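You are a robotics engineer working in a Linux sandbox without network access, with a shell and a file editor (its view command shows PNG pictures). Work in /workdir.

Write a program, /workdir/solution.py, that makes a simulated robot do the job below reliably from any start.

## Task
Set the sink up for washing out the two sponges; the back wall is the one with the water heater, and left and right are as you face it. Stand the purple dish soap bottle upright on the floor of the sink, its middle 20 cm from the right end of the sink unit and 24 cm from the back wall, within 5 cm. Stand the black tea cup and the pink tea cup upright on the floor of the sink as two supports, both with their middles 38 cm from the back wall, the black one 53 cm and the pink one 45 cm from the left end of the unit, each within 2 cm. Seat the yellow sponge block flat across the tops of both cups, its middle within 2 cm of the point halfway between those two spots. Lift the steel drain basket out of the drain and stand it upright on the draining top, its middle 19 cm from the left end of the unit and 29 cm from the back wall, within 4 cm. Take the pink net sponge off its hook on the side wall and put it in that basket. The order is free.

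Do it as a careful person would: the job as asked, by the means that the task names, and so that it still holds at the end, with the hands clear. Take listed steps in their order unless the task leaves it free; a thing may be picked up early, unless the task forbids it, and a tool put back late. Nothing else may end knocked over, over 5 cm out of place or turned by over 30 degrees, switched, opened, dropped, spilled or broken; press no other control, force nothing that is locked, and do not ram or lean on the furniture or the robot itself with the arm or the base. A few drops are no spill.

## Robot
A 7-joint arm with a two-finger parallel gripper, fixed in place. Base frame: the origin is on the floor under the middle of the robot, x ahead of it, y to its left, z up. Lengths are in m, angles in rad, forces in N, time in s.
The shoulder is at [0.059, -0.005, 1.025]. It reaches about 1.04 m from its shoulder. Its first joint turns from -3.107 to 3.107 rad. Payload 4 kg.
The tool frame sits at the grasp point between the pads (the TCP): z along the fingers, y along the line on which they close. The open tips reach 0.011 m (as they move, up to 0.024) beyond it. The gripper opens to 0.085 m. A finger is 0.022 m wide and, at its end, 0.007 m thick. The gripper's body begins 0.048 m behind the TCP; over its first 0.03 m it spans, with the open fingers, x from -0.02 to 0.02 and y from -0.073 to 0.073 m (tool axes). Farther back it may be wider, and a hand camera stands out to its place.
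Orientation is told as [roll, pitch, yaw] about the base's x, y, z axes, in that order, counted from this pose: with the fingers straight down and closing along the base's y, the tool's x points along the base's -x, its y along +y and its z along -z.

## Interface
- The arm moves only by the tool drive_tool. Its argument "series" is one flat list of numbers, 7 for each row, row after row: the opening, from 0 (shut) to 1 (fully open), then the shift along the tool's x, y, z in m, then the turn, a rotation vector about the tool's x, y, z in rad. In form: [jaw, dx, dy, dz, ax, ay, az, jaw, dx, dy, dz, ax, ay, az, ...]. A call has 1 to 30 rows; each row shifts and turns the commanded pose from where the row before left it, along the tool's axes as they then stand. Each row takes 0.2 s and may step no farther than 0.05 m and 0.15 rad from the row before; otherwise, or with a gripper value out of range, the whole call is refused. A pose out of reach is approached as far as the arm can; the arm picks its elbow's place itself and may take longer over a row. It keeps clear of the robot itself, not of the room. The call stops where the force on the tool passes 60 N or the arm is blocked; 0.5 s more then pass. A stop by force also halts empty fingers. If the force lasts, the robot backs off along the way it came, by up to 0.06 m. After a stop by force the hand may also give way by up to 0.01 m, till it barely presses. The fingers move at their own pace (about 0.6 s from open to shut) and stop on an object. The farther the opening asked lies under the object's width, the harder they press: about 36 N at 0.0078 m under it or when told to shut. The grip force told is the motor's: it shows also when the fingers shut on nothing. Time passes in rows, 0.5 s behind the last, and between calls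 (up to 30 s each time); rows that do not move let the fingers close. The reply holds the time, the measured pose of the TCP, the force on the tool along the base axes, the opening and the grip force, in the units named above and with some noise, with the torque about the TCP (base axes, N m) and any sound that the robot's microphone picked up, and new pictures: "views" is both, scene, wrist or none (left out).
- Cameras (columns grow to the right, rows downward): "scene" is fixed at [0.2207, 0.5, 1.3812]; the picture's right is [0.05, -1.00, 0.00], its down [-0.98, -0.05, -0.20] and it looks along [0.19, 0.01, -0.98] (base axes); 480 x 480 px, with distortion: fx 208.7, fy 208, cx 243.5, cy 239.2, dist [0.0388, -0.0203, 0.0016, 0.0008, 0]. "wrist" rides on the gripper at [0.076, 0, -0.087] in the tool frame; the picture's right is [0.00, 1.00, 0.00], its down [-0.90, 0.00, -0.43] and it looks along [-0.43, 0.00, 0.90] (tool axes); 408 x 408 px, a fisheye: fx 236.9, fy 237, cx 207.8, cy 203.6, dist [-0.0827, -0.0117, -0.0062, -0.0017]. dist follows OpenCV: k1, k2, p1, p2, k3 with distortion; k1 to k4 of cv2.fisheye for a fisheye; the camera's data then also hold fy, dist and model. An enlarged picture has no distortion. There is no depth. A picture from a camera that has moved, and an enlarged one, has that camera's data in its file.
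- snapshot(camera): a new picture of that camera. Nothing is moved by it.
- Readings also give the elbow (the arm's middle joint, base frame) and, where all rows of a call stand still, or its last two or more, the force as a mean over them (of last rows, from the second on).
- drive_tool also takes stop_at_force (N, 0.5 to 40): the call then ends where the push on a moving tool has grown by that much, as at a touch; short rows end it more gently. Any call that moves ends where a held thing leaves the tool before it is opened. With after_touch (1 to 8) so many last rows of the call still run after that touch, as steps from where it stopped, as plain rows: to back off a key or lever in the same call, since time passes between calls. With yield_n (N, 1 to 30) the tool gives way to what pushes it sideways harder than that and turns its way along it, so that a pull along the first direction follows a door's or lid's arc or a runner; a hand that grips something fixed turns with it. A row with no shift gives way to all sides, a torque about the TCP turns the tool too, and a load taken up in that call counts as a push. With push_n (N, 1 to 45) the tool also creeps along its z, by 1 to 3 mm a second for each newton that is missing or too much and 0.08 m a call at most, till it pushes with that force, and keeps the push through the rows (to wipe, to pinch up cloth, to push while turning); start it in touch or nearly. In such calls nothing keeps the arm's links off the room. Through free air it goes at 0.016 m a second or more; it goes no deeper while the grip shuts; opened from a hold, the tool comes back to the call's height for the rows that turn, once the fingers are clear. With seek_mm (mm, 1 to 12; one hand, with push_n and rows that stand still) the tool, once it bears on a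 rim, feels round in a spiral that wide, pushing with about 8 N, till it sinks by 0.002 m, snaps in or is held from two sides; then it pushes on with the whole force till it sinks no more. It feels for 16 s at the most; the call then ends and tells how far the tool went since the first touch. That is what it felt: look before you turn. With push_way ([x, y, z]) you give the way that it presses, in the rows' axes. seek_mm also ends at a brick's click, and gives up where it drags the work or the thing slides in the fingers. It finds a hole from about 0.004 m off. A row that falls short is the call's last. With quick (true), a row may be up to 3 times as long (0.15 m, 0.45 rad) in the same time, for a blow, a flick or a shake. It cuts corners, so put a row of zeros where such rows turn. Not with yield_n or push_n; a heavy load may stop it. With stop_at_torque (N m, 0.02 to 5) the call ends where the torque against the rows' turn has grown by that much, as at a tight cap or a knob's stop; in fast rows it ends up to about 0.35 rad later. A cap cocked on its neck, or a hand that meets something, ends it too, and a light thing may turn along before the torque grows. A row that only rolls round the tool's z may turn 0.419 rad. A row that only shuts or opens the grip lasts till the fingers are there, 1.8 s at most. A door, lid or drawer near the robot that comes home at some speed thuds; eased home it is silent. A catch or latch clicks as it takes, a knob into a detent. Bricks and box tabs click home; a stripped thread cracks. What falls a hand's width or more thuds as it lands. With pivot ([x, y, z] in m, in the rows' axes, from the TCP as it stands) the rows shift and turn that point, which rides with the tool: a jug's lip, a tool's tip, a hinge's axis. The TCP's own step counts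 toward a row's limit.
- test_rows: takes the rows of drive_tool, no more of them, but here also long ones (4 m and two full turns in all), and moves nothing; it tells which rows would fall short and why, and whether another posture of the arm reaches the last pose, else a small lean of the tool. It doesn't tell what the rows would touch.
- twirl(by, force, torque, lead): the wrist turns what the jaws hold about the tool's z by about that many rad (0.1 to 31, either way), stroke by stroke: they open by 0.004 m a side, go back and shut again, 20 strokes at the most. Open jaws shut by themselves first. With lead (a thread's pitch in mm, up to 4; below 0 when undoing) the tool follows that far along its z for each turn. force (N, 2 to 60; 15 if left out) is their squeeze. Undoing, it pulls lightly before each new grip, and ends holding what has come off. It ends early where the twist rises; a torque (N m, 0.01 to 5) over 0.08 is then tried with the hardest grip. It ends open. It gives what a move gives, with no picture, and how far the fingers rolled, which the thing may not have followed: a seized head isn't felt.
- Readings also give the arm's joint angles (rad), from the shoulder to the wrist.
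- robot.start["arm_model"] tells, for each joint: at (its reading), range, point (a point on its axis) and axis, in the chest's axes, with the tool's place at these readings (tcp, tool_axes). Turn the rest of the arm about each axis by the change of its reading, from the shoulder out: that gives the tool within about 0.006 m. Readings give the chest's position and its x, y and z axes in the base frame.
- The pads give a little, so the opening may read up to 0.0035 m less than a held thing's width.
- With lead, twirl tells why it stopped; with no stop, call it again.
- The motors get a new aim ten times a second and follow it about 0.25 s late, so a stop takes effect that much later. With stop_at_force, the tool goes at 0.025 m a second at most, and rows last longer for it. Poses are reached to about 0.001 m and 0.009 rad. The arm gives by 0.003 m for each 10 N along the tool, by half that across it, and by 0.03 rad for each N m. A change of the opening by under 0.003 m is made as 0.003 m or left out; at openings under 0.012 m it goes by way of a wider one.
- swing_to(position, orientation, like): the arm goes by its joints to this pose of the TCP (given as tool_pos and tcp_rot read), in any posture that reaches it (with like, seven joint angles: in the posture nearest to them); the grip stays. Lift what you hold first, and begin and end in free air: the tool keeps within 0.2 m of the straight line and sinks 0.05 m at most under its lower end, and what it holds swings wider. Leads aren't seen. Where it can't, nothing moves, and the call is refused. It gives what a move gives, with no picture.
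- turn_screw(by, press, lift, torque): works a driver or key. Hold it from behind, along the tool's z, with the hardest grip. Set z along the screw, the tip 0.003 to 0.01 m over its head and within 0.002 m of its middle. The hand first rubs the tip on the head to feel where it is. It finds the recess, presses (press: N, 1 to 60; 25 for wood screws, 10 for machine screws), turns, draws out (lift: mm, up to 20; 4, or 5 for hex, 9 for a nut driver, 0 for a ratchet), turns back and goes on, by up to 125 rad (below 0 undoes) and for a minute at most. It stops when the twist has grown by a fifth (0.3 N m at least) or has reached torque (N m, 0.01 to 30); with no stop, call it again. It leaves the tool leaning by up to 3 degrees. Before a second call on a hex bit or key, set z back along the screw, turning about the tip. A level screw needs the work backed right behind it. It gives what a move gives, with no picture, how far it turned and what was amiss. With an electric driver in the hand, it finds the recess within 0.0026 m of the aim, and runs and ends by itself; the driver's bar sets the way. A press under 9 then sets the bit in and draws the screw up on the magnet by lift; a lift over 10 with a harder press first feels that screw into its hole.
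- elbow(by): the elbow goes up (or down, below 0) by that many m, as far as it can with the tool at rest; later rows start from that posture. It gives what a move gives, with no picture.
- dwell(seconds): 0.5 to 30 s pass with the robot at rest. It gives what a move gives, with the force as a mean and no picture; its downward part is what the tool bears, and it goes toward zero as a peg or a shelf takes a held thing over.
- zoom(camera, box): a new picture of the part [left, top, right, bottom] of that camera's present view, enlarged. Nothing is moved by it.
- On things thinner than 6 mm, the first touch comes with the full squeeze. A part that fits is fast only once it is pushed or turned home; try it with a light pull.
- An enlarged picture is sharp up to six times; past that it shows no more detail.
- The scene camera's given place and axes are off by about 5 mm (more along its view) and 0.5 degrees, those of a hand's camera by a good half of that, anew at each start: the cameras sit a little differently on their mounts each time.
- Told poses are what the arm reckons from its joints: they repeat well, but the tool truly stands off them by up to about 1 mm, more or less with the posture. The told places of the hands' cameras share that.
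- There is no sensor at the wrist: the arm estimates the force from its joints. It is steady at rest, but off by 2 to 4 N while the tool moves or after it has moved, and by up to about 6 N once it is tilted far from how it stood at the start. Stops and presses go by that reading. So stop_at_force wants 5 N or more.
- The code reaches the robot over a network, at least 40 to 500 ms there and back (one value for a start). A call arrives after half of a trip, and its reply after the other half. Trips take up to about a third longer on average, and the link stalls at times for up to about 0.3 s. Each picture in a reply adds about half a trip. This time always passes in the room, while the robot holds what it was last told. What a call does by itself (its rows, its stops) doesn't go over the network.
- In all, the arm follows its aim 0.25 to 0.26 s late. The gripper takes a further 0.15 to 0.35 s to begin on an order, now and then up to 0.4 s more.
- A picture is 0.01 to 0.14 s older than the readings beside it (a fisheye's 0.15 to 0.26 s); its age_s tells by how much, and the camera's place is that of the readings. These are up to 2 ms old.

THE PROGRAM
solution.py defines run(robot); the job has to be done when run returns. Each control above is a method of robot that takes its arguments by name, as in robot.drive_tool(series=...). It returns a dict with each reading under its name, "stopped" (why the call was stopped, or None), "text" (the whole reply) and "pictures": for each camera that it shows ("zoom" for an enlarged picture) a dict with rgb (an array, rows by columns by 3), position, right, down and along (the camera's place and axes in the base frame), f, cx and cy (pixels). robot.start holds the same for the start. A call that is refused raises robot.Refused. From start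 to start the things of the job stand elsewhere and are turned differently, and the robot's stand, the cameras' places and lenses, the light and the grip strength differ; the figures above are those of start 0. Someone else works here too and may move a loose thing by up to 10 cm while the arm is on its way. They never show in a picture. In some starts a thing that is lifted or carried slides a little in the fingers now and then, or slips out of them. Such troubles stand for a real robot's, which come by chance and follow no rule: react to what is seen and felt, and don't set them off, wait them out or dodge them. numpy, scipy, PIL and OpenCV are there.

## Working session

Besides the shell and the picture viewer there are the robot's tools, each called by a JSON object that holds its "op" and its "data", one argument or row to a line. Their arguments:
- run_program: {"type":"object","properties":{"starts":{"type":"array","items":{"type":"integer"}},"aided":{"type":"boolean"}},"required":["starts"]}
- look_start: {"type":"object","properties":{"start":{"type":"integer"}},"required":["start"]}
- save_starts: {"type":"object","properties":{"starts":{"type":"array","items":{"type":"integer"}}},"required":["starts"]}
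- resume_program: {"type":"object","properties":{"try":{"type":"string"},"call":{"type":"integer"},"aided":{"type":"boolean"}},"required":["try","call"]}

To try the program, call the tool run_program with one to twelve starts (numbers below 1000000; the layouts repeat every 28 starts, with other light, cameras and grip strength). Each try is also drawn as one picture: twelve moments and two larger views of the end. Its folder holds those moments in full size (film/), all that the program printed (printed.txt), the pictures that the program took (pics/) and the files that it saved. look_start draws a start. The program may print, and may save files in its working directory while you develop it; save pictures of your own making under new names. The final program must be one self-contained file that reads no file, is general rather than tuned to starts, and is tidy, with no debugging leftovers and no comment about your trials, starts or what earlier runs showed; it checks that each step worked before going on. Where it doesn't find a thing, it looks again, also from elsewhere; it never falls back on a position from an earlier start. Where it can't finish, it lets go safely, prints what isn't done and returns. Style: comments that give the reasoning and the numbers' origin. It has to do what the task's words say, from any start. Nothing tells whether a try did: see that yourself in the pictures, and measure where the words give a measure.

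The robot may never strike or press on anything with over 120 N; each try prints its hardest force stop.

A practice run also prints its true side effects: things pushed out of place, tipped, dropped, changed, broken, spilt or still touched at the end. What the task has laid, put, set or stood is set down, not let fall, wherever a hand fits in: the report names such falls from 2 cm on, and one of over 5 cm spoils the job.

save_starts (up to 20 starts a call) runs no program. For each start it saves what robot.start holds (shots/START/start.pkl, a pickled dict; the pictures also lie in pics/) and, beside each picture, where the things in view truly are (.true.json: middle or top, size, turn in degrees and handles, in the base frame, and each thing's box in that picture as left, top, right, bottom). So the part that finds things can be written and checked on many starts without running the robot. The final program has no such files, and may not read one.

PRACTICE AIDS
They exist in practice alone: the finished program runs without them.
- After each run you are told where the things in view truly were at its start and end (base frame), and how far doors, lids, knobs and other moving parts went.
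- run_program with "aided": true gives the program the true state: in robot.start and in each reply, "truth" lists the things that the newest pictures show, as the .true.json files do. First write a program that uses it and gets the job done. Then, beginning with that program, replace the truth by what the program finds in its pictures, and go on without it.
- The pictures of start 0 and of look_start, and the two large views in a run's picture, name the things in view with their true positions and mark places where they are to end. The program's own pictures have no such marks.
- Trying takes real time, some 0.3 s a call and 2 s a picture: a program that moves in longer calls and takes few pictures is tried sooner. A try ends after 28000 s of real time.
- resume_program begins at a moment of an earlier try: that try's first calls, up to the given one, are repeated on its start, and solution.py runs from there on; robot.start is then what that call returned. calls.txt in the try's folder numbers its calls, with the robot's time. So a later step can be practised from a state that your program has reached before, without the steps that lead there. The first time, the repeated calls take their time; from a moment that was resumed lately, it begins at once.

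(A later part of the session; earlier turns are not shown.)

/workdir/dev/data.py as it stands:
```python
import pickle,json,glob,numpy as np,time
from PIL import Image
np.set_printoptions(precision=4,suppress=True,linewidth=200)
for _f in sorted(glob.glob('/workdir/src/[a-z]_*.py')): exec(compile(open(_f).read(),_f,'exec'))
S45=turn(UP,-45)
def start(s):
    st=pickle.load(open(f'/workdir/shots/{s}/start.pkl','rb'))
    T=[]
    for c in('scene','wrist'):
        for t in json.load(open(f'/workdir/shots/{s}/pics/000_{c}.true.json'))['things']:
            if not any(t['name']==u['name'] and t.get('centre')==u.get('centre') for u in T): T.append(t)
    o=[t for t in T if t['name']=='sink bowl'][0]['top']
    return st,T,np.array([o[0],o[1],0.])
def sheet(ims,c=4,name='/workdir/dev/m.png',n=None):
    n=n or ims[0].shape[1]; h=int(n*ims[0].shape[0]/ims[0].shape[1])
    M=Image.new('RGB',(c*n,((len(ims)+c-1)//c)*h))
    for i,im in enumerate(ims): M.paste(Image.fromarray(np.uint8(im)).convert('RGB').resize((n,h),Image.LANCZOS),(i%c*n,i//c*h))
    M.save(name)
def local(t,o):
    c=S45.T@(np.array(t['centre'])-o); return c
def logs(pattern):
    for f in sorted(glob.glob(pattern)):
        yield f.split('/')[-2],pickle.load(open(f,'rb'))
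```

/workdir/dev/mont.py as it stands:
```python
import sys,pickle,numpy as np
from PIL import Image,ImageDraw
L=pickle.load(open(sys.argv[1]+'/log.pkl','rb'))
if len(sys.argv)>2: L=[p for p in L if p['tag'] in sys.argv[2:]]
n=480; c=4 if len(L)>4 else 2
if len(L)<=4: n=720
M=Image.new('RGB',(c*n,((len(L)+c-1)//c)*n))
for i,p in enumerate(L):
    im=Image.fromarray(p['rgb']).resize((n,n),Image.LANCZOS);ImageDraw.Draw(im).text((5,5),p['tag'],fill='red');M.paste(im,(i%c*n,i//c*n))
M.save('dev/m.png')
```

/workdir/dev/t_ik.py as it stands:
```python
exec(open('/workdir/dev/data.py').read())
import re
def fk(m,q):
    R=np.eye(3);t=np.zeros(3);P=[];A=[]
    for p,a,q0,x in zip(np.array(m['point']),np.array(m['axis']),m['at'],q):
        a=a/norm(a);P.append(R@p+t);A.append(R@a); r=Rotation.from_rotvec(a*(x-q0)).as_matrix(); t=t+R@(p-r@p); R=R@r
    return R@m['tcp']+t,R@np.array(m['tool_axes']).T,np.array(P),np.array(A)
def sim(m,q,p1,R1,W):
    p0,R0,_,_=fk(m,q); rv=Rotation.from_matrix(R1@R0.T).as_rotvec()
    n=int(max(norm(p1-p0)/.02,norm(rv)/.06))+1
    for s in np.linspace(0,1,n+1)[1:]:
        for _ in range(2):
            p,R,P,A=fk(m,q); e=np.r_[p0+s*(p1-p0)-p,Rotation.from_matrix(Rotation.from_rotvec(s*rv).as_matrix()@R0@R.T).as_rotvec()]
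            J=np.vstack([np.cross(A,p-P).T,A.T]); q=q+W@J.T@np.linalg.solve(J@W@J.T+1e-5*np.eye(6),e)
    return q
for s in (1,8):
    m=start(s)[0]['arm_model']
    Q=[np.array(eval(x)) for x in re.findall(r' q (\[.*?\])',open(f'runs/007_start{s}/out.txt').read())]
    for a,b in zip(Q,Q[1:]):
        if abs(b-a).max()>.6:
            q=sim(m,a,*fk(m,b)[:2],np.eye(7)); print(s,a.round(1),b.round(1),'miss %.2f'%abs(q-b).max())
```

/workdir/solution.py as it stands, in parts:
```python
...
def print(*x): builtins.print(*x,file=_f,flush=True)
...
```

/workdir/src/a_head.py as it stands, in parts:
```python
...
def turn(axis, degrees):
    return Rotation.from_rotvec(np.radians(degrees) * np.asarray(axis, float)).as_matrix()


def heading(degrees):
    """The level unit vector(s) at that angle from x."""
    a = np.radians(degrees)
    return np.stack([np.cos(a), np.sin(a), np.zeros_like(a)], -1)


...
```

```bash
cd /workdir; python dev/mont.py runs/007_start1 survey b0 b1 b2 b3 c0 c1 c3 k0 k1 k2 k3; cp dev/m.png dev/m1.png; python dev/mont.py runs/007_start1 n0 n2 n4 n5 n6 n7 s1 s2; cat runs/007_start1/out.txt | head -40; python - <<'E'
import json
d=json.load(open('/workdir/shots/1/pics/000_scene.true.json'))
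for t in d['things']: print(t)
E
```

```text
move [-0.2  -0.12  1.07] err [-0.     -0.0001  0.0001] rot err 0.005 F [0.5657 0.7071 0.7   ] gap 0.0852 0.1 q [1.134, 0.454, 0.091, 1.192, -0.038, 1.494, 1.302] elb [-0.1111 -0.4221  1.4031] 
move [-0.33 -0.12  1.07] err [-0.0006 -0.0003  0.0006] rot err 0.004 F [ 0.     -0.1414  0.    ] gap 0.0852 0.0 q [1.274, 0.264, 0.122, 1.607, -0.368, 0.838, 0.679] elb [-0.1003 -0.4977  1.431 ] 
[-0.5544 -0.0141  0.894 ] [array([-0.5388, -0.1047,  0.839 ]), array([-0.3352, -0.082 ,  0.839 ])]
move [-0.5138 -0.0547  1.0499] err [0.0016 0.0001 0.0001] rot err 0.008 F [-0.2121  0.2121  0.6   ] gap 0.0852 0.0 q [1.567, 0.574, 0.192, 1.244, -0.264, 0.735, 0.279] elb [-0.2107 -0.4312  1.377 ] 
again [-0.5544 -0.0141  0.894 ]
move [-0.5138 -0.0547  1.0499] err [-0.0012 -0.0009 -0.0019] rot err 0.004 F [-0.8485  0.1414 -0.4   ] gap 0.0852 0.1 q [1.566, 0.579, 0.188, 1.237, -0.267, 0.74, 0.276] elb [-0.2121 -0.4284  1.3759] 
move [-0.5503 -0.0182  0.9762] err [0.     0.0008 0.0012] rot err 0.004 F [0.8485 1.1314 0.8   ] gap 0.0852 0.0 q [1.545, 0.757, 0.159, 1.138, -0.283, 0.658, 0.281] elb [-0.2487 -0.3833  1.33  ] 
grip 0.028 35.9 [0.5657 1.2728 0.8   ] None
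move [-0.5503 -0.0182  1.0012] err [-0.0005  0.0004  0.0006] rot err 0.005 F [-0.9192  1.6263 -3.4   ] gap 0.028 36.1 q [1.55, 0.737, 0.168, 1.1, -0.271, 0.714, 0.258] elb [-0.2454 -0.3898  1.3359] 
   TRUE dish soap bottle [-0.5551 -0.0134  0.919 ] 0 49.0 [0.825, 1.014] rel tcp [-0.0042  0.0044 -0.0828]
time_s: 18.9
tool_pos: [0.1182, 0.7618, 1.0015]
tcp_rot: [-0.003, 0.613, -1.576]
wrist_force: [0.1, 1.1, -3.2]
mean force: [0.17, 1.1, -3.24]
ft_torque: [-0.04, -0.11, -0.24]
finger_gap: 0.028
grasp_force: 35.8
joint angles: [1.55, 0.738, 0.168, 1.1, -0.271, 0.714, 0.258]
elbow: [0.072, 0.2838, 1.335]
chest position: [0.0001, 0.0, 1.0248]
chest axes: [[1.0, 0.0, 0.0], [0.0, 1.0, -0.0001], [0.0, 0.0001, 1.0]]
move [-0.28 -0.02  1.  ] err [-0.0008  0.0011 -0.001 ] rot err 0.004 F [ 0.4243  1.1314 -2.7   ] gap 0.028 35.5 q [0.958, 0.466, -0.07, 1.597, -0.499, 0.609, 0.902] elb [-0.0798 -0.4105  1.4009] 
move [-0.1  -0.06  1.  ] err [ 0.0003 -0.0008 -0.0002] rot err 0.002 F [-1.0607  0.495  -2.1   ] gap 0.0276 35.8 q [1.288, 0.258, 0.468, 1.941, -0.195, 0.363, 0.077] elb [-0.1006 -0.4979  1.4308] 
move [ 0.13 -0.06  1.  ] err [ 0.0007 -0.     -0.0008] rot err 0.003 F [ 0.495   1.9092 -1.8   ] gap 0.0276 35.7 q [0.45, 0.337, 0.188, 1.806, -0.688, 0.553, 1.007] elb [-0.0013 -0.4666  1.422 ] 
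move [ 0.154 -0.03   0.86 ] err [0.0004 0.0015 0.0012] rot err 0.003 F [ 2.192  0.495 -2.9  ] gap 0.0276 35.1 q [0.183, 0.648, -0.162, 1.845, -1.045, 0.213, 1.485] elb [ 0.0948 -0.3917  1.3611] 
move [0.154  0.0633 0.8462] err [ 0.0009 -0.0012 -0.0007] rot err 0.005 F [ 1.4142  1.9799 -2.1   ] gap 0.0276 36.0 q [0.421, 0.794, 0.072, 1.557, -0.927, 0.346, 1.216] elb [ 0.0588 -0.3188  1.3189] 
   TRUE dish soap bottle [0.1556 0.0679 0.763 ] 0 4.0 [0.669, 0.858] rel tcp [ 0.0007  0.0058 -0.0825]
move [0.154  0.0633 0.8362] err [-0.0005  0.0009  0.    ] rot err 0.007 F [ 0.0707  1.7678 -2.8   ] gap 0.0276 35.4 q [0.414, 0.813, 0.061, 1.546, -0.93, 0.344, 1.22] elb [ 0.0628 -0.3147  1.3131] 
move [0.154  0.0633 0.8122] err [-0.0005  0.      0.0044] rot err 0.003 F [ 1.0607  0.7778 -0.3   ] gap 0.0276 35.9 q [0.372, 0.846, -0.016, 1.566, -0.956, 0.267, 1.283] elb [ 0.0784 -0.3116  1.304 ] stopped in row 13: the force on the tool changed by as much as was asked; the commanded pose now lies on the row's line, as far along as the tool got
grip 0.0684 0.1 [0.4243 0.1414 0.5   ] None
move [0.154  0.0059 0.8981] err [-0.0001 -0.0002  0.0007] rot err 0.006 F [0.495  1.0607 1.3   ] gap 0.0684 0.0 q [0.372, 0.616, 0.059, 1.712, -0.876, 0.375, 1.206] elb [ 0.0501 -0.3768  1.368 ] 
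   TRUE dish soap bottle [0.1541 0.0693 0.734 ] 0 4.0 [0.64, 0.829] rel tcp [ 0.0002  0.0636 -0.1648]
move [ 0.05 -0.08  1.  ] err [ 0.0006 -0.0002  0.0002] rot err 0.004 F [0.5657 2.2627 0.6   ] gap 0.0852 0.0 q [0.695, 0.234, 0.255, 1.955, -0.592, 0.438, 0.792] elb [-0.0383 -0.4993  1.4341] 
move [-0.2  -0.1   0.98] err [ 0.0001 -0.0008  0.0015] rot err 0.009 F [ 0.5657 -0.4243 -0.1   ] gap 0.0852 0.1 q [0.838, 0.389, -0.03, 1.684, -0.459, 0.871, 1.239] elb [-0.0558 -0.4376  1.4141] 
move [-0.2986 -0.1032  0.9486] err [-0.0013 -0.0002 -0.    ] rot err 0.009 F [-0.4243  0.8485  0.2   ] gap 0.0852 0.1 q [1.066, 0.459, -0.021, 1.7, -0.454, 0.702, 1.052] elb [-0.0989 -0.4171  1.4021] 
again [-0.3352 -0.082   0.839 ]
move [-0.2986 -0.1032  0.9486] err [ 0.0009  0.0004 -0.0002] rot err 0.006 F [-0.7778 -0.0707  0.9   ] gap 0.0852 0.0 q [1.065, 0.461, -0.019, 1.691, -0.445, 0.714, 1.056] elb [-0.0996 -0.4164  1.402 ] 
move [-0.3352 -0.082   0.858 ] err [-0.0001  0.      0.    ] rot err 0.004 F [ 0.7071  0.8485 -0.6   ] gap 0.0852 0.0 q [1.094, 0.658, -0.073, 1.686, -0.478, 0.504, 1.07] elb [-0.1259 -0.3507  1.358 ] 
grip 0.0636 35.4 [ 0.5657  0.9899 -0.7   ] None
{'name': 'dish soap bottle', 'centre': [0.118, 0.767, 0.894], 'size': [0.058, 0.04, 0.189], 'yaw': 49.0, 'tilt': 0, 'foot_top_z': [0.8, 0.989], 'box': [128, 259, 172, 299]}
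{'name': 'sink bowl', 'top': [0.52, 0.385, 0.64], 'size': [0.48, 0.3], 'yaw': -45.0}
{'name': 'tea cup', 'centre': [0.065, 0.692, 0.839], 'size': [0.066, 0.063, 0.078], 'yaw': 52.0, 'tilt': 0, 'foot_top_z': [0.8, 0.878], 'box': [154, 297, 189, 330]}
{'name': 'tea cup', 'centre': [0.225, 0.564, 0.839], 'size': [0.066, 0.063, 0.078], 'yaw': 112.0, 'tilt': 0, 'foot_top_z': [0.8, 0.878], 'box': [233, 257, 259, 288]}
{'name': 'kitchen sponge', 'centre': [0.551, 0.241, 0.655], 'corners': [[0.609, 0.227, 0.653], [0.537, 0.298, 0.657], [0.494, 0.255, 0.657], [0.566, 0.184, 0.657]], 'top_z': 0.67, 'box': [338, 230, 372, 255]}
{'name': 'drain basket', 'centre': [0.556, 0.417, 0.588], 'size': [0.122, 0.116, 0.077], 'yaw': -25.0, 'tilt': 0, 'foot_top_z': [0.549, 0.626], 'box': [291, 220, 321, 244]}
{'name': 'draining top', 'top': [0.162, 0.686, 0.8], 'size': [0.28, 0.32], 'yaw': -45.0}
{'name': 'net sponge', 'centre': [0.697, 0.101, 1.163], 'size': [0.047, 0.069, 0.146], 'yaw': -40.0, 'tilt': 1, 'foot_top_z': [1.09, 1.237], 'box': [503, 72, 541, 127]}
{'name': 'heater outlet lever', 'centre': [0.549, 0.444, 0.94], 'handles': [[0.547, 0.443, 0.94]], 'moves': 'turns', 'axis': [0.0, 0.0, -1.0], 'pivot': [0.561, 0.469, 0.94], 'now': 0.0, 'shut_open': [0.0, 70.0]}
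{'name': 'heater outlet hose', 'centre': [0.518, 0.559, 0.988], 'handles': [[0.558, 0.471, 0.945]], 'moves': 'turns', 'axis': [0.0, 0.0, -1.0], 'pivot': [0.509, 0.714, 0.975], 'now': 0.0, 'shut_open': [0.0, 40.0], 'box': [228, 135, 329, 184]}
{'name': 'heater ignition button', 'centre': [0.486, 0.628, 1.093], 'handles': [[0.482, 0.624, 1.093]], 'moves': 'slides', 'axis': [0.71, 0.71, 0.0], 'now': -0.0, 'shut_open': [0.0, 0.005], 'box': [253, 111, 270, 130]}
{'name': 'heater temperature dial', 'centre': [0.497, 0.639, 1.093], 'handles': [[0.495, 0.637, 1.093]], 'moves': 'turns', 'axis': [0.71, 0.71, 0.0], 'pivot': [0.504, 0.646, 1.093], 'now': 100.0, 'shut_open': [0.0, 200.0], 'box': [245, 100, 271, 131]}
{'name': 'heater capacity slider', 'centre': [0.494, 0.683, 1.018], 'handles': [[0.493, 0.681, 1.017]], 'moves': 'slides', 'axis': [0.71, -0.71, 0.0], 'now': 0.032, 'shut_open': [0.0, 0.032]}
{'name': 'cold tap spout', 'centre': [0.711, 0.45, 0.922], 'handles': [[0.711, 0.443, 0.925]], 'moves': 'turns', 'axis': [0.0, 0.0, -1.0], 'pivot': [0.705, 0.516, 0.95], 'now': 0.0, 'shut_open': [0.0, 100.0], 'box': [311, 132, 354, 158]}
{'name': 'heater water valve', 'centre': [0.69, 0.576, 1.049], 'handles': [[0.69, 0.576, 1.05]], 'moves': 'turns', 'axis': [0.0, 0.0, 1.0], 'pivot': [0.69, 0.576, 1.034], 'now': 180.0, 'shut_open': [0.0, 180.0], 'box': [295, 88, 310, 105]}
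{'name': 'cold tap handle', 'centre': [0.728, 0.538, 1.042], 'handles': [[0.728, 0.538, 1.042]], 'moves': 'turns', 'axis': [0.0, 0.0, 1.0], 'pivot': [0.728, 0.538, 1.03], 'now': 0.0, 'shut_open': [0.0, 150.0], 'box': [309, 87, 328, 102]}
```

View /workdir/dev/m1.png

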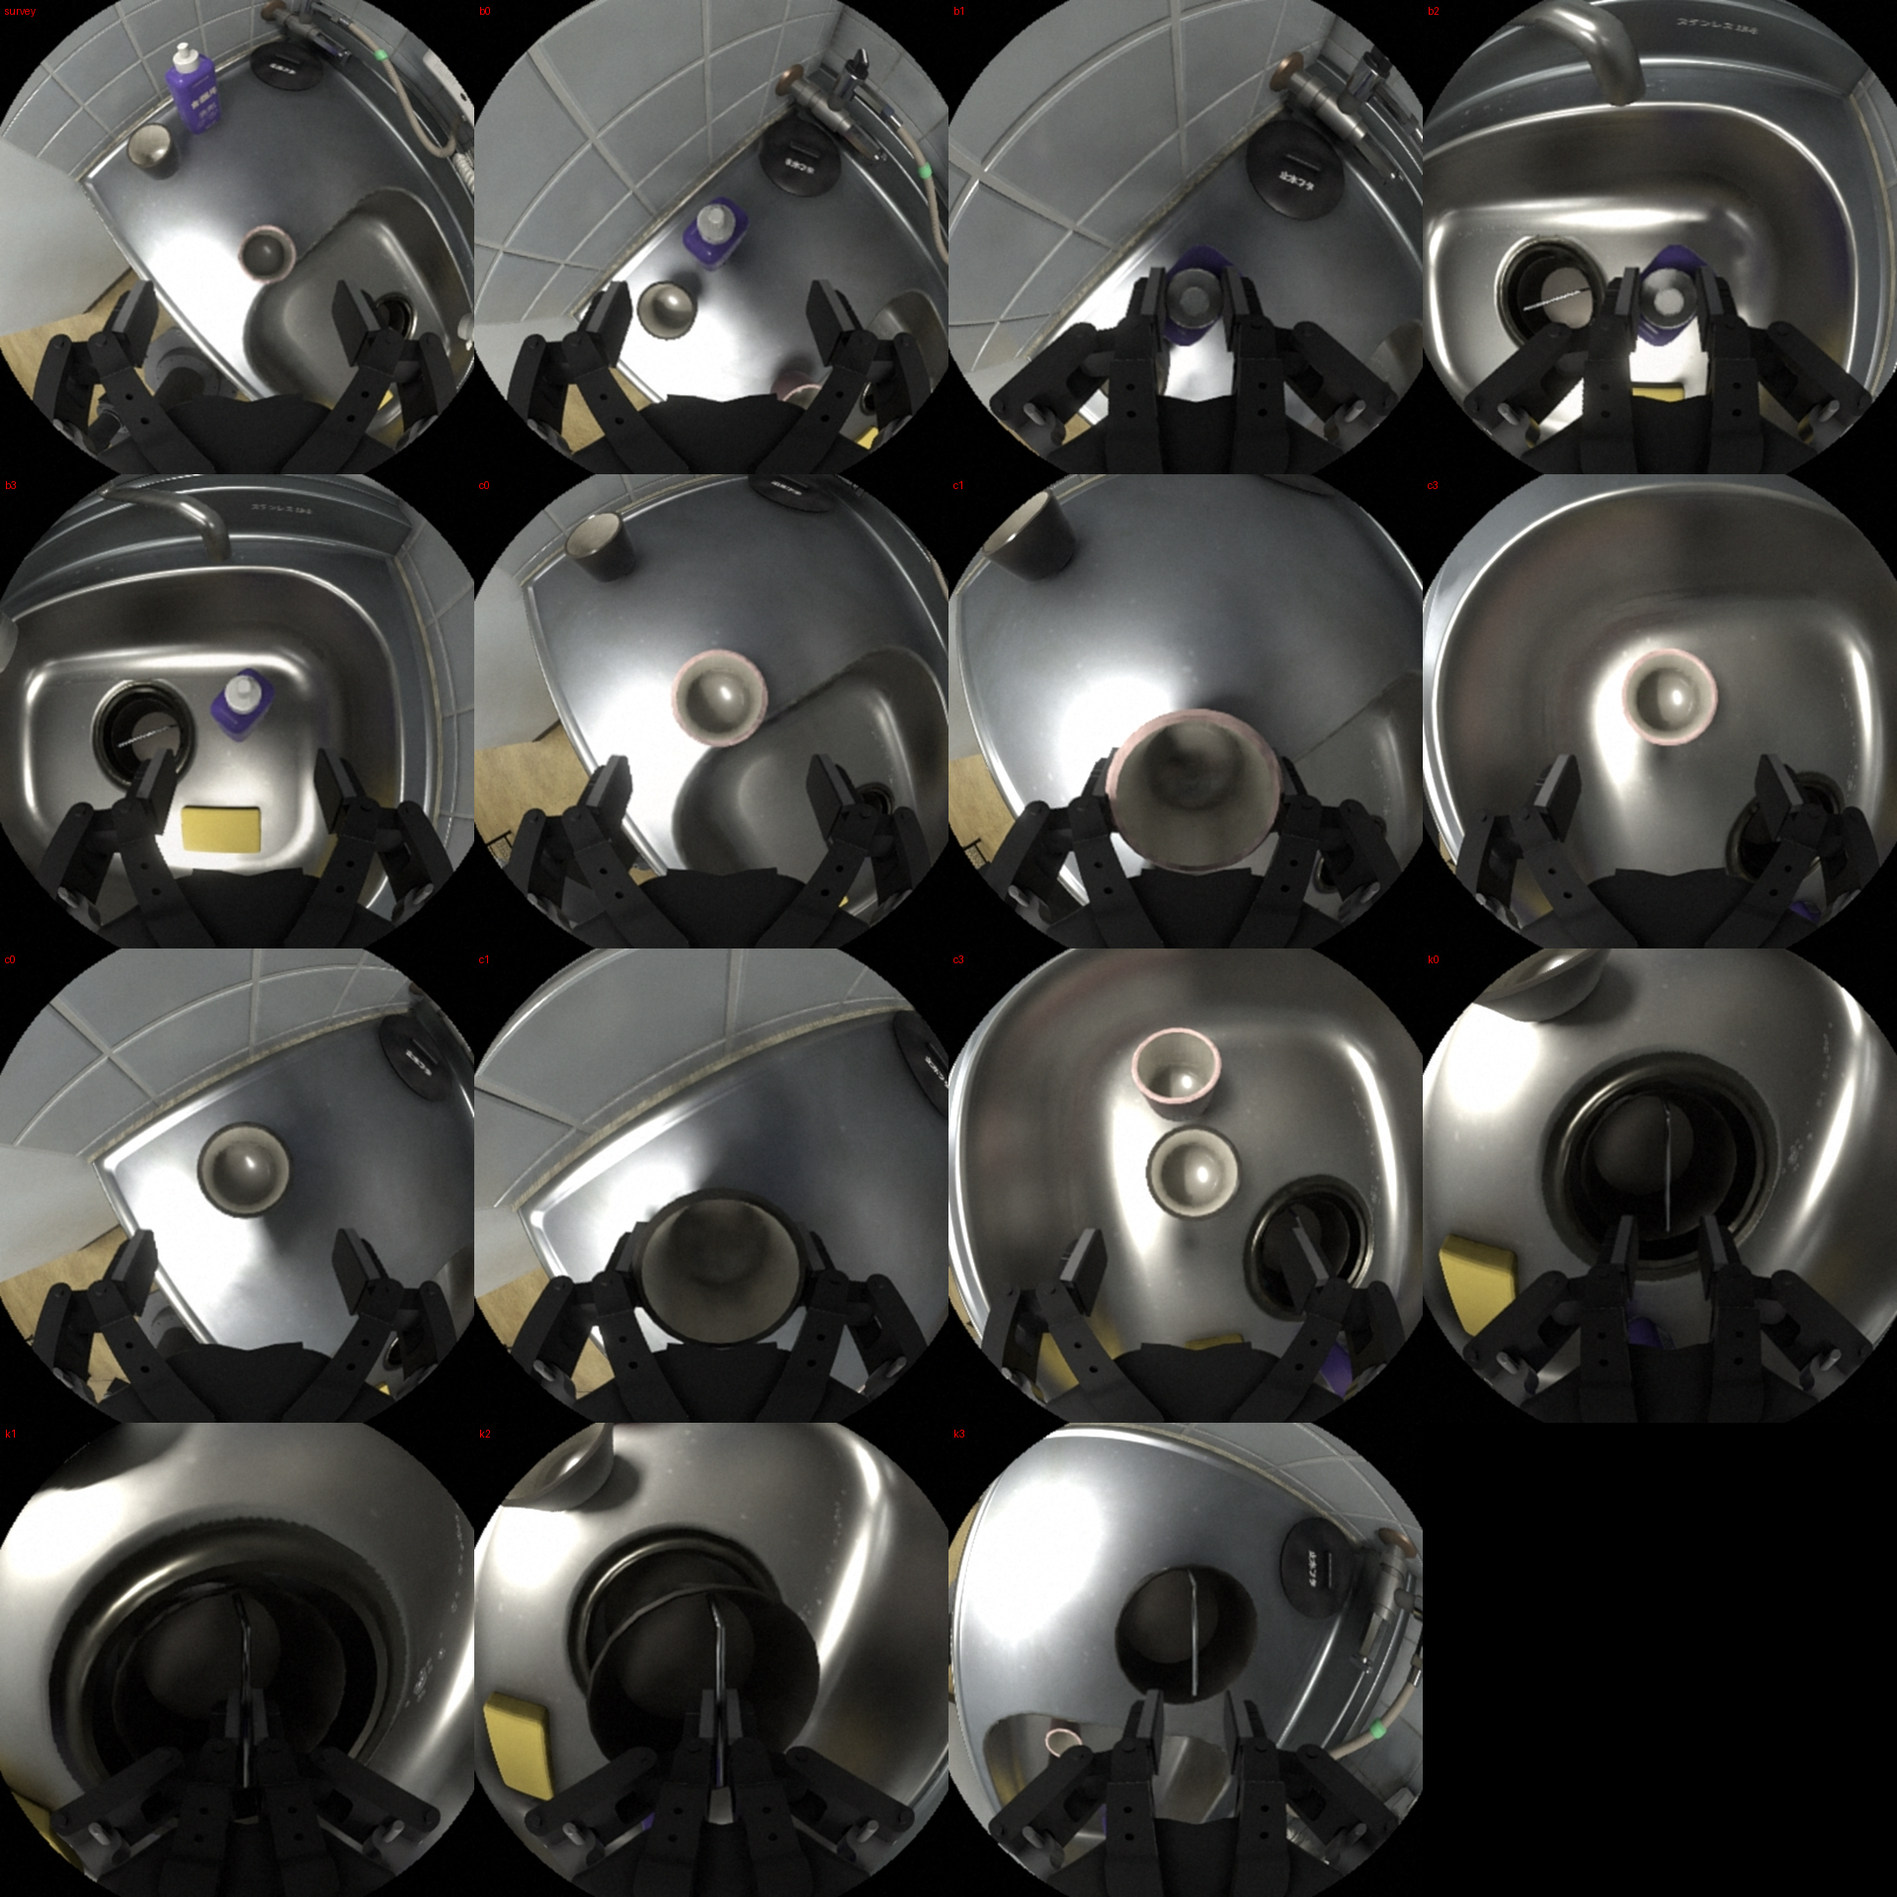

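View /workdir/dev/m.png

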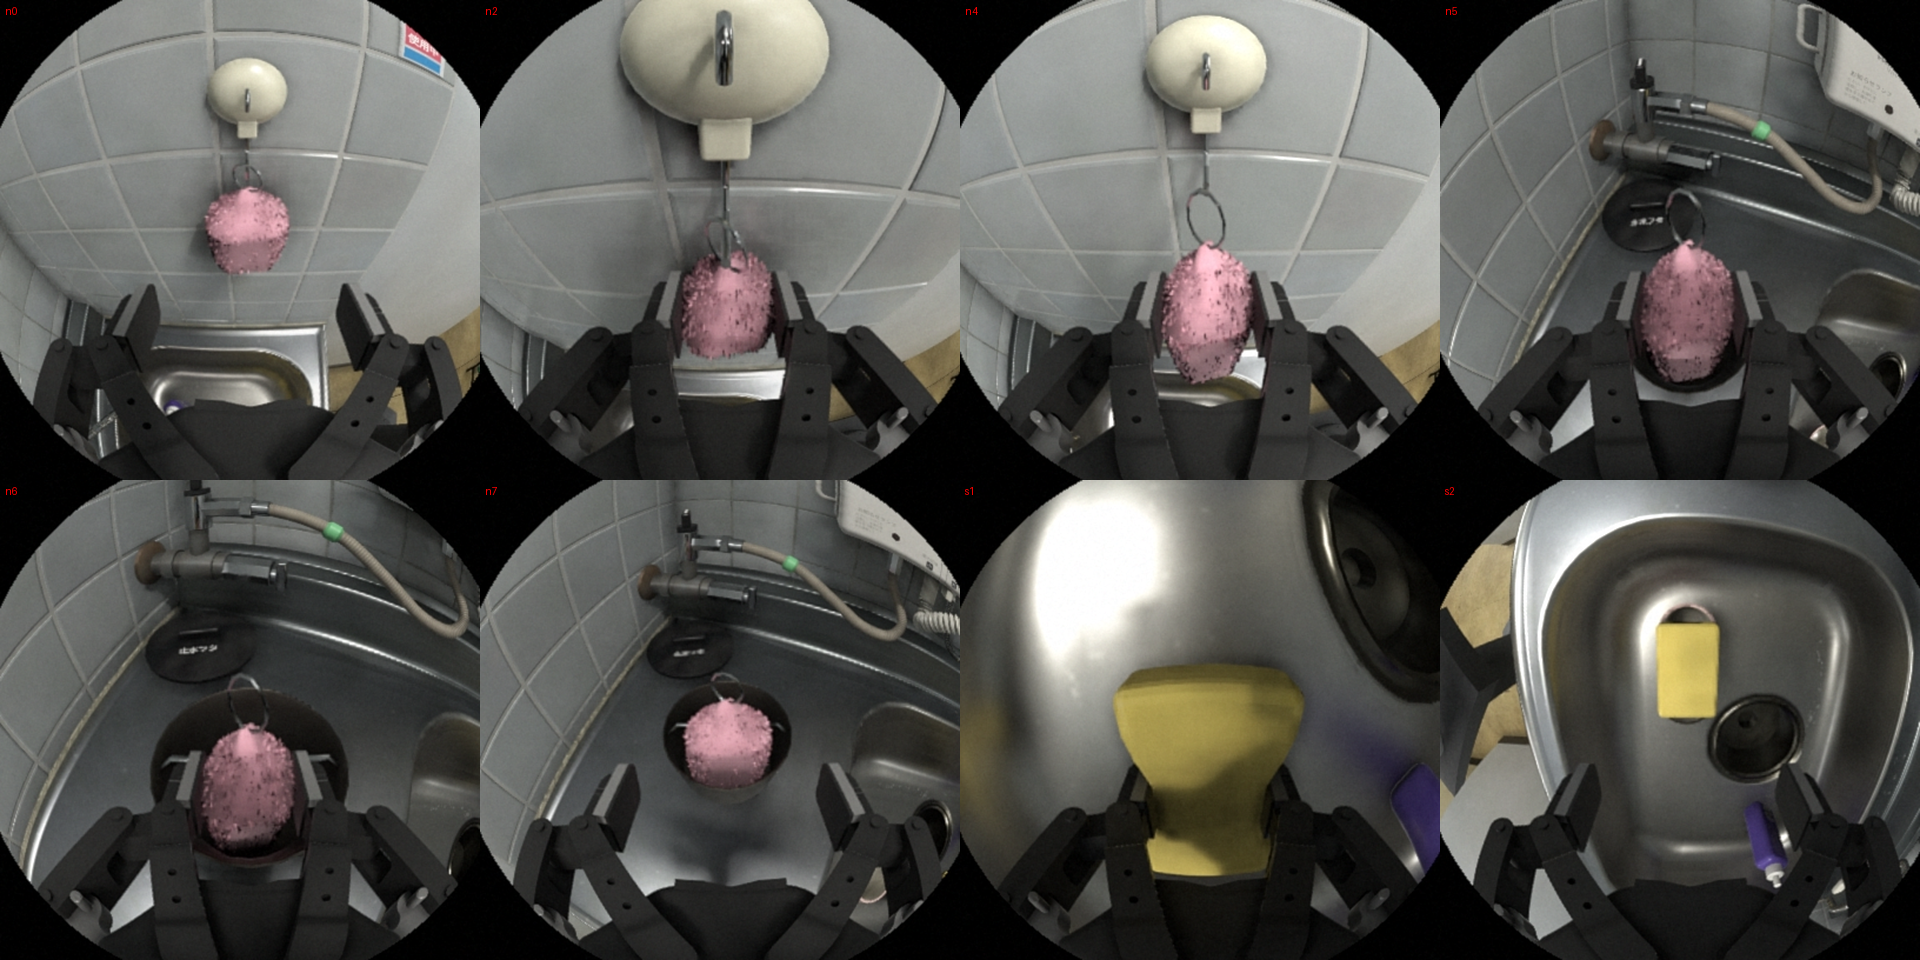

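```bash
cd /workdir; cat > dev/t_swing.py <<'E'
exec(open('/workdir/dev/t_ik.py').read().split('for s in (1,8)')[0])
def ori(psi,lean=0,toward=270): return turn(heading(toward+90),lean)@turn(UP,psi)@np.diag([1.,-1,-1])
st=start(0)[0]; print(st['arm_model'])
for s in range(28):
    st,T,o=start(s); m=st['arm_model']; q0=np.array(st['joint angles'])
    p0=S45.T@(np.array(st['tool_pos'])-o)
    tgt=np.array([-.15,-.17,1.08]); p=S45@tgt+o; R=S45@ori(180)
    az=np.arctan2(p[1],p[0]-.059); like=np.array([az,.2,0,1.5,0,1.4,np.radians(135)-az]); q=like.copy()
    for _ in range(60):
        a,Q,P,A=fk(m,q); e=np.r_[p-a,Rotation.from_matrix(R@Q.T).as_rotvec()]; J=np.vstack([np.cross(A,a-P).T,A.T]); Ji=J.T@np.linalg.inv(J@J.T+1e-4*np.eye(6))
        q=q+Ji@e+.3*(np.eye(7)-Ji@J)@(like-q)
    X=np.array([S45.T@(fk(m,q0+(q-q0)*t)[0]-o) for t in np.linspace(0,1,21)]); E=np.array([S45.T@(fk(m,q0+(q-q0)*t)[2][3]-o) for t in np.linspace(0,1,21)])
    print(s,p0.round(2),q0.round(1),q.round(1),X.min(0).round(2),X.max(0).round(2),E[:,0].min().round(2),E[:,0].max().round(2))
E
python dev/t_swing.py
```

```text
{'at': [-0.1761, 0.60074, -0.82903, 1.41476, 0.44558, 1.31877, 2.4651], 'range': [[-3.05433, 3.05433], [-2.19911, 2.19911], [-3.05433, 3.05433], [0.03491, 2.53073], [-3.05433, 3.05433], [-2.04204, 2.04204], [-3.05433, 3.05433]], 'point': [[0.06, 0.0, -0.1284], [0.0591, -0.0053, 0.0], [0.175, -0.0324, 0.1735], [0.289, -0.0483, 0.3497], [0.4436, 0.0828, 0.3005], [0.5235, 0.147, 0.2741], [0.5236, 0.1471, 0.1067]], 'axis': [[0.0, 0.0, 1.0], [0.1751, 0.9845, 0.0], [-0.5565, 0.099, -0.8249], [-0.4805, 0.7716, 0.4168], [-0.7561, -0.6053, 0.249], [-0.6251, 0.7805, -0.0008], [-0.0008, 0.0004, 1.0]], 'slides': [False, False, False, False, False, False, False], 'tcp': [0.5237, 0.1471, -0.0354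], 'tool_axes': [[-1.0, 0.0011, -0.0008], [0.0011, 1.0, -0.0004], [0.0008, -0.0004, -1.0]]}
0 [ 0.17 -0.12  0.99] [-0.2  0.6 -0.8  1.4  0.4  1.3  2.5] [13.7 13.8 25.7 76.  53.3  9.2 -6.3] [-0.67 -0.86 -1.  ] [0.17 0.33 0.56] -0.33 0.14
1 [-0.09 -0.1   1.01] [ 0.8  0.5 -0.   1.4  0.   1.3  2.3] [-25.2 -86.1  -1.    5.   -0.3 -42.6  19.2] [-0.32 -1.24 -0.84] [ 0.69 -0.1   0.29] -0.39 0.32
2 [ 0.03 -0.13  1.  ] [-0.2  0.3 -0.8  1.7  0.3  1.2  2.4] [ 1.   1.4  0.1 -1.1  0.1  2.8  1.5] [-0.21 -0.13 -0.03] [0.07 0.11 0.08] -0.19 0.05
3 [-0.21 -0.18  1.04] [ 1.   0.3 -0.   1.5  0.   1.3  2.1] [-40.3  36.9  -6.2  88.6  30.3 -32.4  13. ] [-0.64 -1.21 -0.76] [ 0.84 -0.08  0.76] -0.5 0.3
4 [-0.14 -0.13  0.99] [0.9 0.3 0.  1.7 0.  1.2 2.3] [-71.5 -15.6  15.2 -33.6  -8.7  23.9 -11.4] [-0.77 -1.11 -0.86] [0.3  0.1  0.68] -0.43 0.31
5 [-0.29 -0.14  1.08] [ 1.2  0.3  0.1  1.4 -0.   1.5  2. ] [ -7.8  -6.3   6.8 -41.9  21.6  25.2  20.4] [-0.93 -1.08 -0.92] [0.08 0.48 0.57] -0.55 0.14
6 [ 0.19 -0.28  1.03] [ 2.2 -0.9  1.3  1.7  0.9  1.7  2.3] [ 34.3  12.2 -21.2 -49.3 -13.4 -10.6  15.2] [-0.48 -1.51 -0.75] [0.3  0.32 0.85] -0.52 0.28
7 [-0.3  -0.18  1.04] [ 1.4  0.3  0.   1.5 -0.   1.3  1.8] [ 33.   29.3  24.9  -9.   -0.6 -17.1 -84.9] [-0.86 -1.32 -1.04] [ 0.76 -0.18  0.42] -0.4 0.24
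8 [-0.37 -0.12  1.07] [ 1.3  0.3  0.   1.4 -0.   1.4  1.8] [ 0.9  1.4  0.1 -1.1  0.1  2.8  1.7] [-0.37 -0.12  0.04] [-0.18  0.09  0.12] -0.25 -0.18
9 [-0.33 -0.22  1.01] [ 1.2  0.4 -0.1  1.6  0.   1.2  1.8] [  24.4   79.3   13.2 -145.    18.9  -11.9    5.9] [-0.72 -1.56 -0.8 ] [0.78 0.03 0.67] -0.51 0.3
10 [ 0.17 -0.21  1.08] [-0.8  0.7 -1.6  1.5  0.7  1.7  2.4] [ 1.   1.4  0.1 -1.1  0.1  2.8  1.5] [-0.21 -0.21  0.04] [0.21 0.06 0.06] -0.19 0.19
11 [-0.1  -0.2   1.08] [ 0.4  0.2 -0.3  1.5  0.1  1.4  2.4] [ 24.6 -37.8   0.2 -55.7  19.7 -51.   -1.2] [-0.83 -1.28 -0.94] [ 0.22 -0.14  0.92] -0.52 0.19
12 [-0.23 -0.15  1.02] [1.1 0.3 0.  1.6 0.  1.2 2.1] [ -41.8   -2.3  -40.  -153.6   37.4  -38.5  -17. ] [-0.95 -0.93 -0.63] [0.57 0.11 0.98] -0.38 0.31
13 [ 0.11 -0.11  1.08] [-0.1  0.5 -0.8  1.2  0.4  1.6  2.5] [  2.9  -6.7 -14.6 -93.5 -19.6  -6.9   5.4] [-0.97 -1.43 -0.61] [ 0.41 -0.04  0.96] -0.5 0.06
14 [-0.43 -0.27  0.98] [ 1.7  0.4 -0.1  1.5  0.   1.2  1.4] [  -9.8   -3.7  -35.3 -109.9  -12.7   41.1   -3.8] [-0.47 -0.95 -0.93] [0.47 0.16 0.8 ] -0.28 0.36
15 [-0.02 -0.03  1.05] [ 0.2  0.5 -0.5  1.3  0.2  1.5  2.5] [ 0.9  1.4  0.1 -1.1  0.1  2.8  1.7] [-0.18 -0.03  0.03] [-0.    0.1   0.09] -0.18 -0.04
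16 [-0.36 -0.11  1.  ] [ 1.2  0.4 -0.1  1.6  0.   1.2  1.8] [ 0.9  1.4  0.1 -1.1  0.1  2.8  1.7] [-0.37 -0.11 -0.02] [-0.18  0.11  0.09] -0.24 -0.18
17 [ 0.17 -0.26  1.03] [-0.7  0.5 -1.1  1.6  0.4  1.3  2.7] [ 1.   1.5  0.1 -1.1  0.1  2.7  1.5] [-0.19 -0.26  0.  ] [0.23 0.05 0.05] -0.17 0.15
18 [ 0.19 -0.28  1.05] [ 2.1 -0.7  1.4  1.6  0.7  1.6  2.4] [  9.7  -4.6 -43.3 -28.4   7.6  -1.3 -10.1] [-1.   -1.17 -0.82] [0.36 0.4  0.69] -0.46 0.23
19 [-0.16 -0.12  1.08] [ 0.8  0.3 -0.   1.4  0.   1.5  2.3] [-37.6  16.2  -6.5 -14.8  -4.7  19.5 -34.7] [-0.87 -1.32 -0.82] [0.45 0.11 0.54] -0.54 0.23
20 [ 0.23 -0.15  0.98] [-0.4  0.6 -1.   1.4  0.5  1.3  2.5] [ 23.5  37.9 -18.6 -50.7 -36.3  73.6  44.1] [-0.75 -0.94 -0.83] [ 0.71 -0.    1.02] -0.35 0.33
21 [-0.33 -0.2   1.07] [ 1.4  0.3  0.   1.5 -0.   1.4  1.8] [ 1.   1.5  0.1 -1.1  0.1  2.7  1.5] [-0.34 -0.2   0.01] [-0.19  0.04  0.11] -0.22 -0.16
22 [-0.39 -0.3   1.08] [ 1.6  0.2 -0.   1.6  0.   1.4  1.5] [ 1.   1.5  0.1 -1.1  0.1  2.7  1.5] [-0.42 -0.3   0.01] [-0.19  0.02  0.12] -0.25 -0.15
23 [-0.18 -0.14  1.  ] [ 1.1  0.3 -0.   1.6  0.   1.2  2.1] [ 38.5 -36.3 -34.  124.7 -23.7  15.7   7.8] [-0.48 -0.85 -0.81] [0.83 0.3  0.91] -0.19 0.3
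24 [ 0.14 -0.16  0.99] [-0.4  0.6 -1.   1.4  0.5  1.3  2.6] [-11.6 -11.  -18.4 -63.3  10.9  -7.1 -18.2] [-0.57 -1.06 -0.99] [0.41 0.38 0.53] -0.37 0.09
25 [ 0.09 -0.28  1.09] [-0.7  0.4 -1.3  1.5  0.4  1.5  2.5] [  4.   55.  -29.2  -7.3 -17.4  58.9   3.1] [-0.48 -1.54 -1.02] [ 0.29 -0.1   0.73] -0.5 0.3
26 [-0.04 -0.01  0.98] [ 0.5  0.5 -0.3  1.4  0.1  1.2  2.4] [ 1.   1.4  0.1 -1.1  0.1  2.8  1.5] [-0.21 -0.01 -0.04] [-0.04  0.13  0.07] -0.19 -0.04
27 [-0.15 -0.18  1.03] [ 1.   0.2 -0.   1.7  0.   1.3  2.1] [ 22.7   5.1   1.3 -57.2  61.  -16.2  22.4] [-0.87 -1.14 -0.89] [ 0.44 -0.13  0.71] -0.45 0.33
```

```bash
cd /workdir; sed -i "s/st,T,o=start(s); m=/st,T,o=start(s); o=o-st['chest position']; m=/" dev/t_swing.py; sed -i "s/p0=S45.T@(np.array(st\['tool_pos'\])-o)/p0=S45.T@(np.array(st['tool_pos'])-st['chest position']-o)/; s/^st=start(0)\[0\].*//" dev/t_swing.py; python dev/t_swing.py
```

```text
0 [ 0.17 -0.12  0.99] [-0.2  0.6 -0.8  1.4  0.4  1.3  2.5] [ 1.   0.2 -0.   1.5 -0.   1.4  1.3] [-0.15 -0.17  0.99] [ 0.17 -0.11  1.08] -0.07 0.14
1 [-0.09 -0.1   1.01] [ 0.8  0.5 -0.   1.4  0.   1.3  2.3] [ 1.   0.3  0.   1.4 -0.   1.5  1.4] [-0.15 -0.17  1.01] [-0.09 -0.1   1.08] -0.08 -0.06
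2 [ 0.03 -0.13  1.  ] [-0.2  0.3 -0.8  1.7  0.3  1.2  2.4] [ 0.9  0.1 -0.   1.7  0.   1.4  1.4] [-0.15 -0.17  1.  ] [ 0.03 -0.13  1.08] -0.1 0.01
3 [-0.21 -0.18  1.04] [ 1.   0.3 -0.   1.5  0.   1.3  2.1] [ 0.9  0.3  0.   1.4 -0.   1.4  1.5] [-0.21 -0.18  1.04] [-0.15 -0.17  1.08] -0.13 -0.11
4 [-0.14 -0.13  0.99] [0.9 0.3 0.  1.7 0.  1.2 2.3] [ 0.9  0.2 -0.   1.6  0.   1.4  1.5] [-0.15 -0.17  0.99] [-0.14 -0.13  1.08] -0.11 -0.11
5 [-0.29 -0.14  1.08] [ 1.2  0.3  0.1  1.4 -0.   1.5  2. ] [ 0.8  0.2 -0.   1.6  0.   1.4  1.6] [-0.29 -0.17  1.08] [-0.15 -0.14  1.08] -0.19 -0.15
6 [ 0.19 -0.28  1.03] [ 2.2 -0.9  1.3  1.7  0.9  1.7  2.3] [ 0.9  0.2 -0.   1.6  0.   1.4  1.5] [-0.15 -0.29  1.03] [ 0.19 -0.17  1.21] -0.11 0.22
7 [-0.3  -0.18  1.04] [ 1.4  0.3  0.   1.5 -0.   1.3  1.8] [ 1.   0.2 -0.   1.5  0.   1.4  1.3] [-0.3  -0.18  1.04] [-0.15 -0.17  1.08] -0.13 -0.07
8 [-0.37 -0.12  1.07] [ 1.3  0.3  0.   1.4 -0.   1.4  1.8] [ 0.8  0.  -0.   1.7  0.   1.4  1.6] [-0.37 -0.17  1.07] [-0.15 -0.11  1.08] -0.21 -0.15
9 [-0.33 -0.22  1.01] [ 1.2  0.4 -0.1  1.6  0.   1.2  1.8] [ 0.9  0.3  0.   1.4 -0.   1.4  1.5] [-0.33 -0.22  1.01] [-0.15 -0.17  1.08] -0.16 -0.11
10 [ 0.17 -0.21  1.08] [-0.8  0.7 -1.6  1.5  0.7  1.7  2.4] [ 0.9  0.1 -0.   1.7  0.   1.4  1.4] [-0.15 -0.21  1.04] [ 0.17 -0.16  1.08] -0.1 0.15
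11 [-0.1  -0.2   1.08] [ 0.4  0.2 -0.3  1.5  0.1  1.4  2.4] [ 0.8  0.3  0.   1.4 -0.   1.4  1.6] [-0.15 -0.2   1.08] [-0.1  -0.17  1.08] -0.15 -0.11
12 [-0.23 -0.15  1.02] [1.1 0.3 0.  1.6 0.  1.2 2.1] [ 0.9  0.2 -0.   1.6  0.   1.4  1.5] [-0.23 -0.17  1.02] [-0.15 -0.15  1.08] -0.13 -0.11
13 [ 0.11 -0.11  1.08] [-0.1  0.5 -0.8  1.2  0.4  1.6  2.5] [ 0.9  0.2 -0.   1.6  0.   1.4  1.5] [-0.15 -0.17  1.07] [ 0.11 -0.11  1.08] -0.11 0.06
14 [-0.43 -0.27  0.98] [ 1.7  0.4 -0.1  1.5  0.   1.2  1.4] [ 1.   0.2 -0.   1.5  0.   1.4  1.3] [-0.43 -0.27  0.98] [-0.15 -0.17  1.08] -0.18 -0.07
15 [-0.02 -0.03  1.05] [ 0.2  0.5 -0.5  1.3  0.2  1.5  2.5] [ 0.8  0.  -0.   1.7  0.   1.4  1.6] [-0.15 -0.17  1.06] [-0.02 -0.03  1.08] -0.15 -0.05
16 [-0.36 -0.11  1.  ] [ 1.2  0.4 -0.1  1.6  0.   1.2  1.8] [ 0.8  0.  -0.   1.7  0.   1.4  1.6] [-0.36 -0.17  1.  ] [-0.15 -0.11  1.08] -0.21 -0.15
17 [ 0.17 -0.26  1.03] [-0.7  0.5 -1.1  1.6  0.4  1.3  2.7] [ 0.9  0.2 -0.   1.6  0.   1.4  1.5] [-0.15 -0.26  1.02] [ 0.17 -0.17  1.08] -0.11 0.08
18 [ 0.19 -0.28  1.05] [ 2.1 -0.7  1.4  1.6  0.7  1.6  2.4] [ 0.9  0.2 -0.   1.6  0.   1.4  1.5] [-0.15 -0.28  1.05] [ 0.19 -0.17  1.2 ] -0.11 0.17
19 [-0.16 -0.12  1.08] [ 0.8  0.3 -0.   1.4  0.   1.5  2.3] [ 0.8  0.2 -0.   1.6  0.   1.4  1.6] [-0.16 -0.17  1.08] [-0.15 -0.12  1.09] -0.15 -0.15
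20 [ 0.23 -0.15  0.98] [-0.4  0.6 -1.   1.4  0.5  1.3  2.5] [ 1.   0.2 -0.   1.5  0.   1.4  1.3] [-0.15 -0.17  0.98] [ 0.23 -0.12  1.08] -0.07 0.18
21 [-0.33 -0.2   1.07] [ 1.4  0.3  0.   1.5 -0.   1.4  1.8] [ 0.9  0.2 -0.   1.6  0.   1.4  1.5] [-0.33 -0.2   1.07] [-0.15 -0.17  1.08] -0.16 -0.11
22 [-0.39 -0.3   1.08] [ 1.6  0.2 -0.   1.6  0.   1.4  1.5] [ 0.9  0.2 -0.   1.6  0.   1.4  1.5] [-0.39 -0.3   1.08] [-0.15 -0.17  1.08] -0.15 -0.11
23 [-0.18 -0.14  1.  ] [ 1.1  0.3 -0.   1.6  0.   1.2  2.1] [ 1.   0.2 -0.   1.5  0.   1.4  1.3] [-0.18 -0.17  1.  ] [-0.15 -0.14  1.08] -0.09 -0.07
24 [ 0.14 -0.16  0.99] [-0.4  0.6 -1.   1.4  0.5  1.3  2.6] [ 0.8  0.2 -0.   1.6  0.   1.4  1.6] [-0.15 -0.17  0.99] [ 0.14 -0.15  1.08] -0.15 0.08
25 [ 0.09 -0.28  1.09] [-0.7  0.4 -1.3  1.5  0.4  1.5  2.5] [ 0.9  0.3  0.   1.4 -0.   1.4  1.5] [-0.15 -0.28  1.06] [ 0.09 -0.17  1.09] -0.11 0.06
26 [-0.04 -0.01  0.98] [ 0.5  0.5 -0.3  1.4  0.1  1.2  2.4] [ 0.9  0.1 -0.   1.7  0.   1.4  1.4] [-0.15 -0.17  0.98] [-0.04 -0.01  1.08] -0.1 -0.04
27 [-0.15 -0.18  1.03] [ 1.   0.2 -0.   1.7  0.   1.3  2.1] [ 1.   0.2 -0.   1.5  0.   1.4  1.3] [-0.15 -0.18  1.03] [-0.15 -0.17  1.08] -0.07 -0.07
```

```bash
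cd /workdir; python - <<'E'
exec(open('dev/data.py').read())
for n,L in logs('runs/00[456]*/log.pkl'): print(n,[p['tag'] for p in L])
E
python dev/mont.py runs/004_start0
```

```text
004_start0 ['a', 'b', 'c', 'd', 'e', 'ez', 'f', 'g', 'gz', 'h', 'i', 's']
005_start0 ['a', 'b', 'c', 'cz', 'd', 'dz', 'e', 'ez', 'f', 'fz', 'g', 'gz', 'h', 'hz', 'i', 'iz', 'iz2', 'j', 'jz', 'k', 'kz', 's']
006_start0 ['survey', 'b0', 'b0z', 'b1', 'b2', 'b3', 'c0', 'c1', 'c3', 'c0', 'c1', 'c3', 'k0', 'k1', 'k2', 'k3', 'n0', 'n1', 'n2', 'n3', 'n3z', 'n4', 'n5', 'n6', 'n6s', 'n7', 's1', 's2']
```

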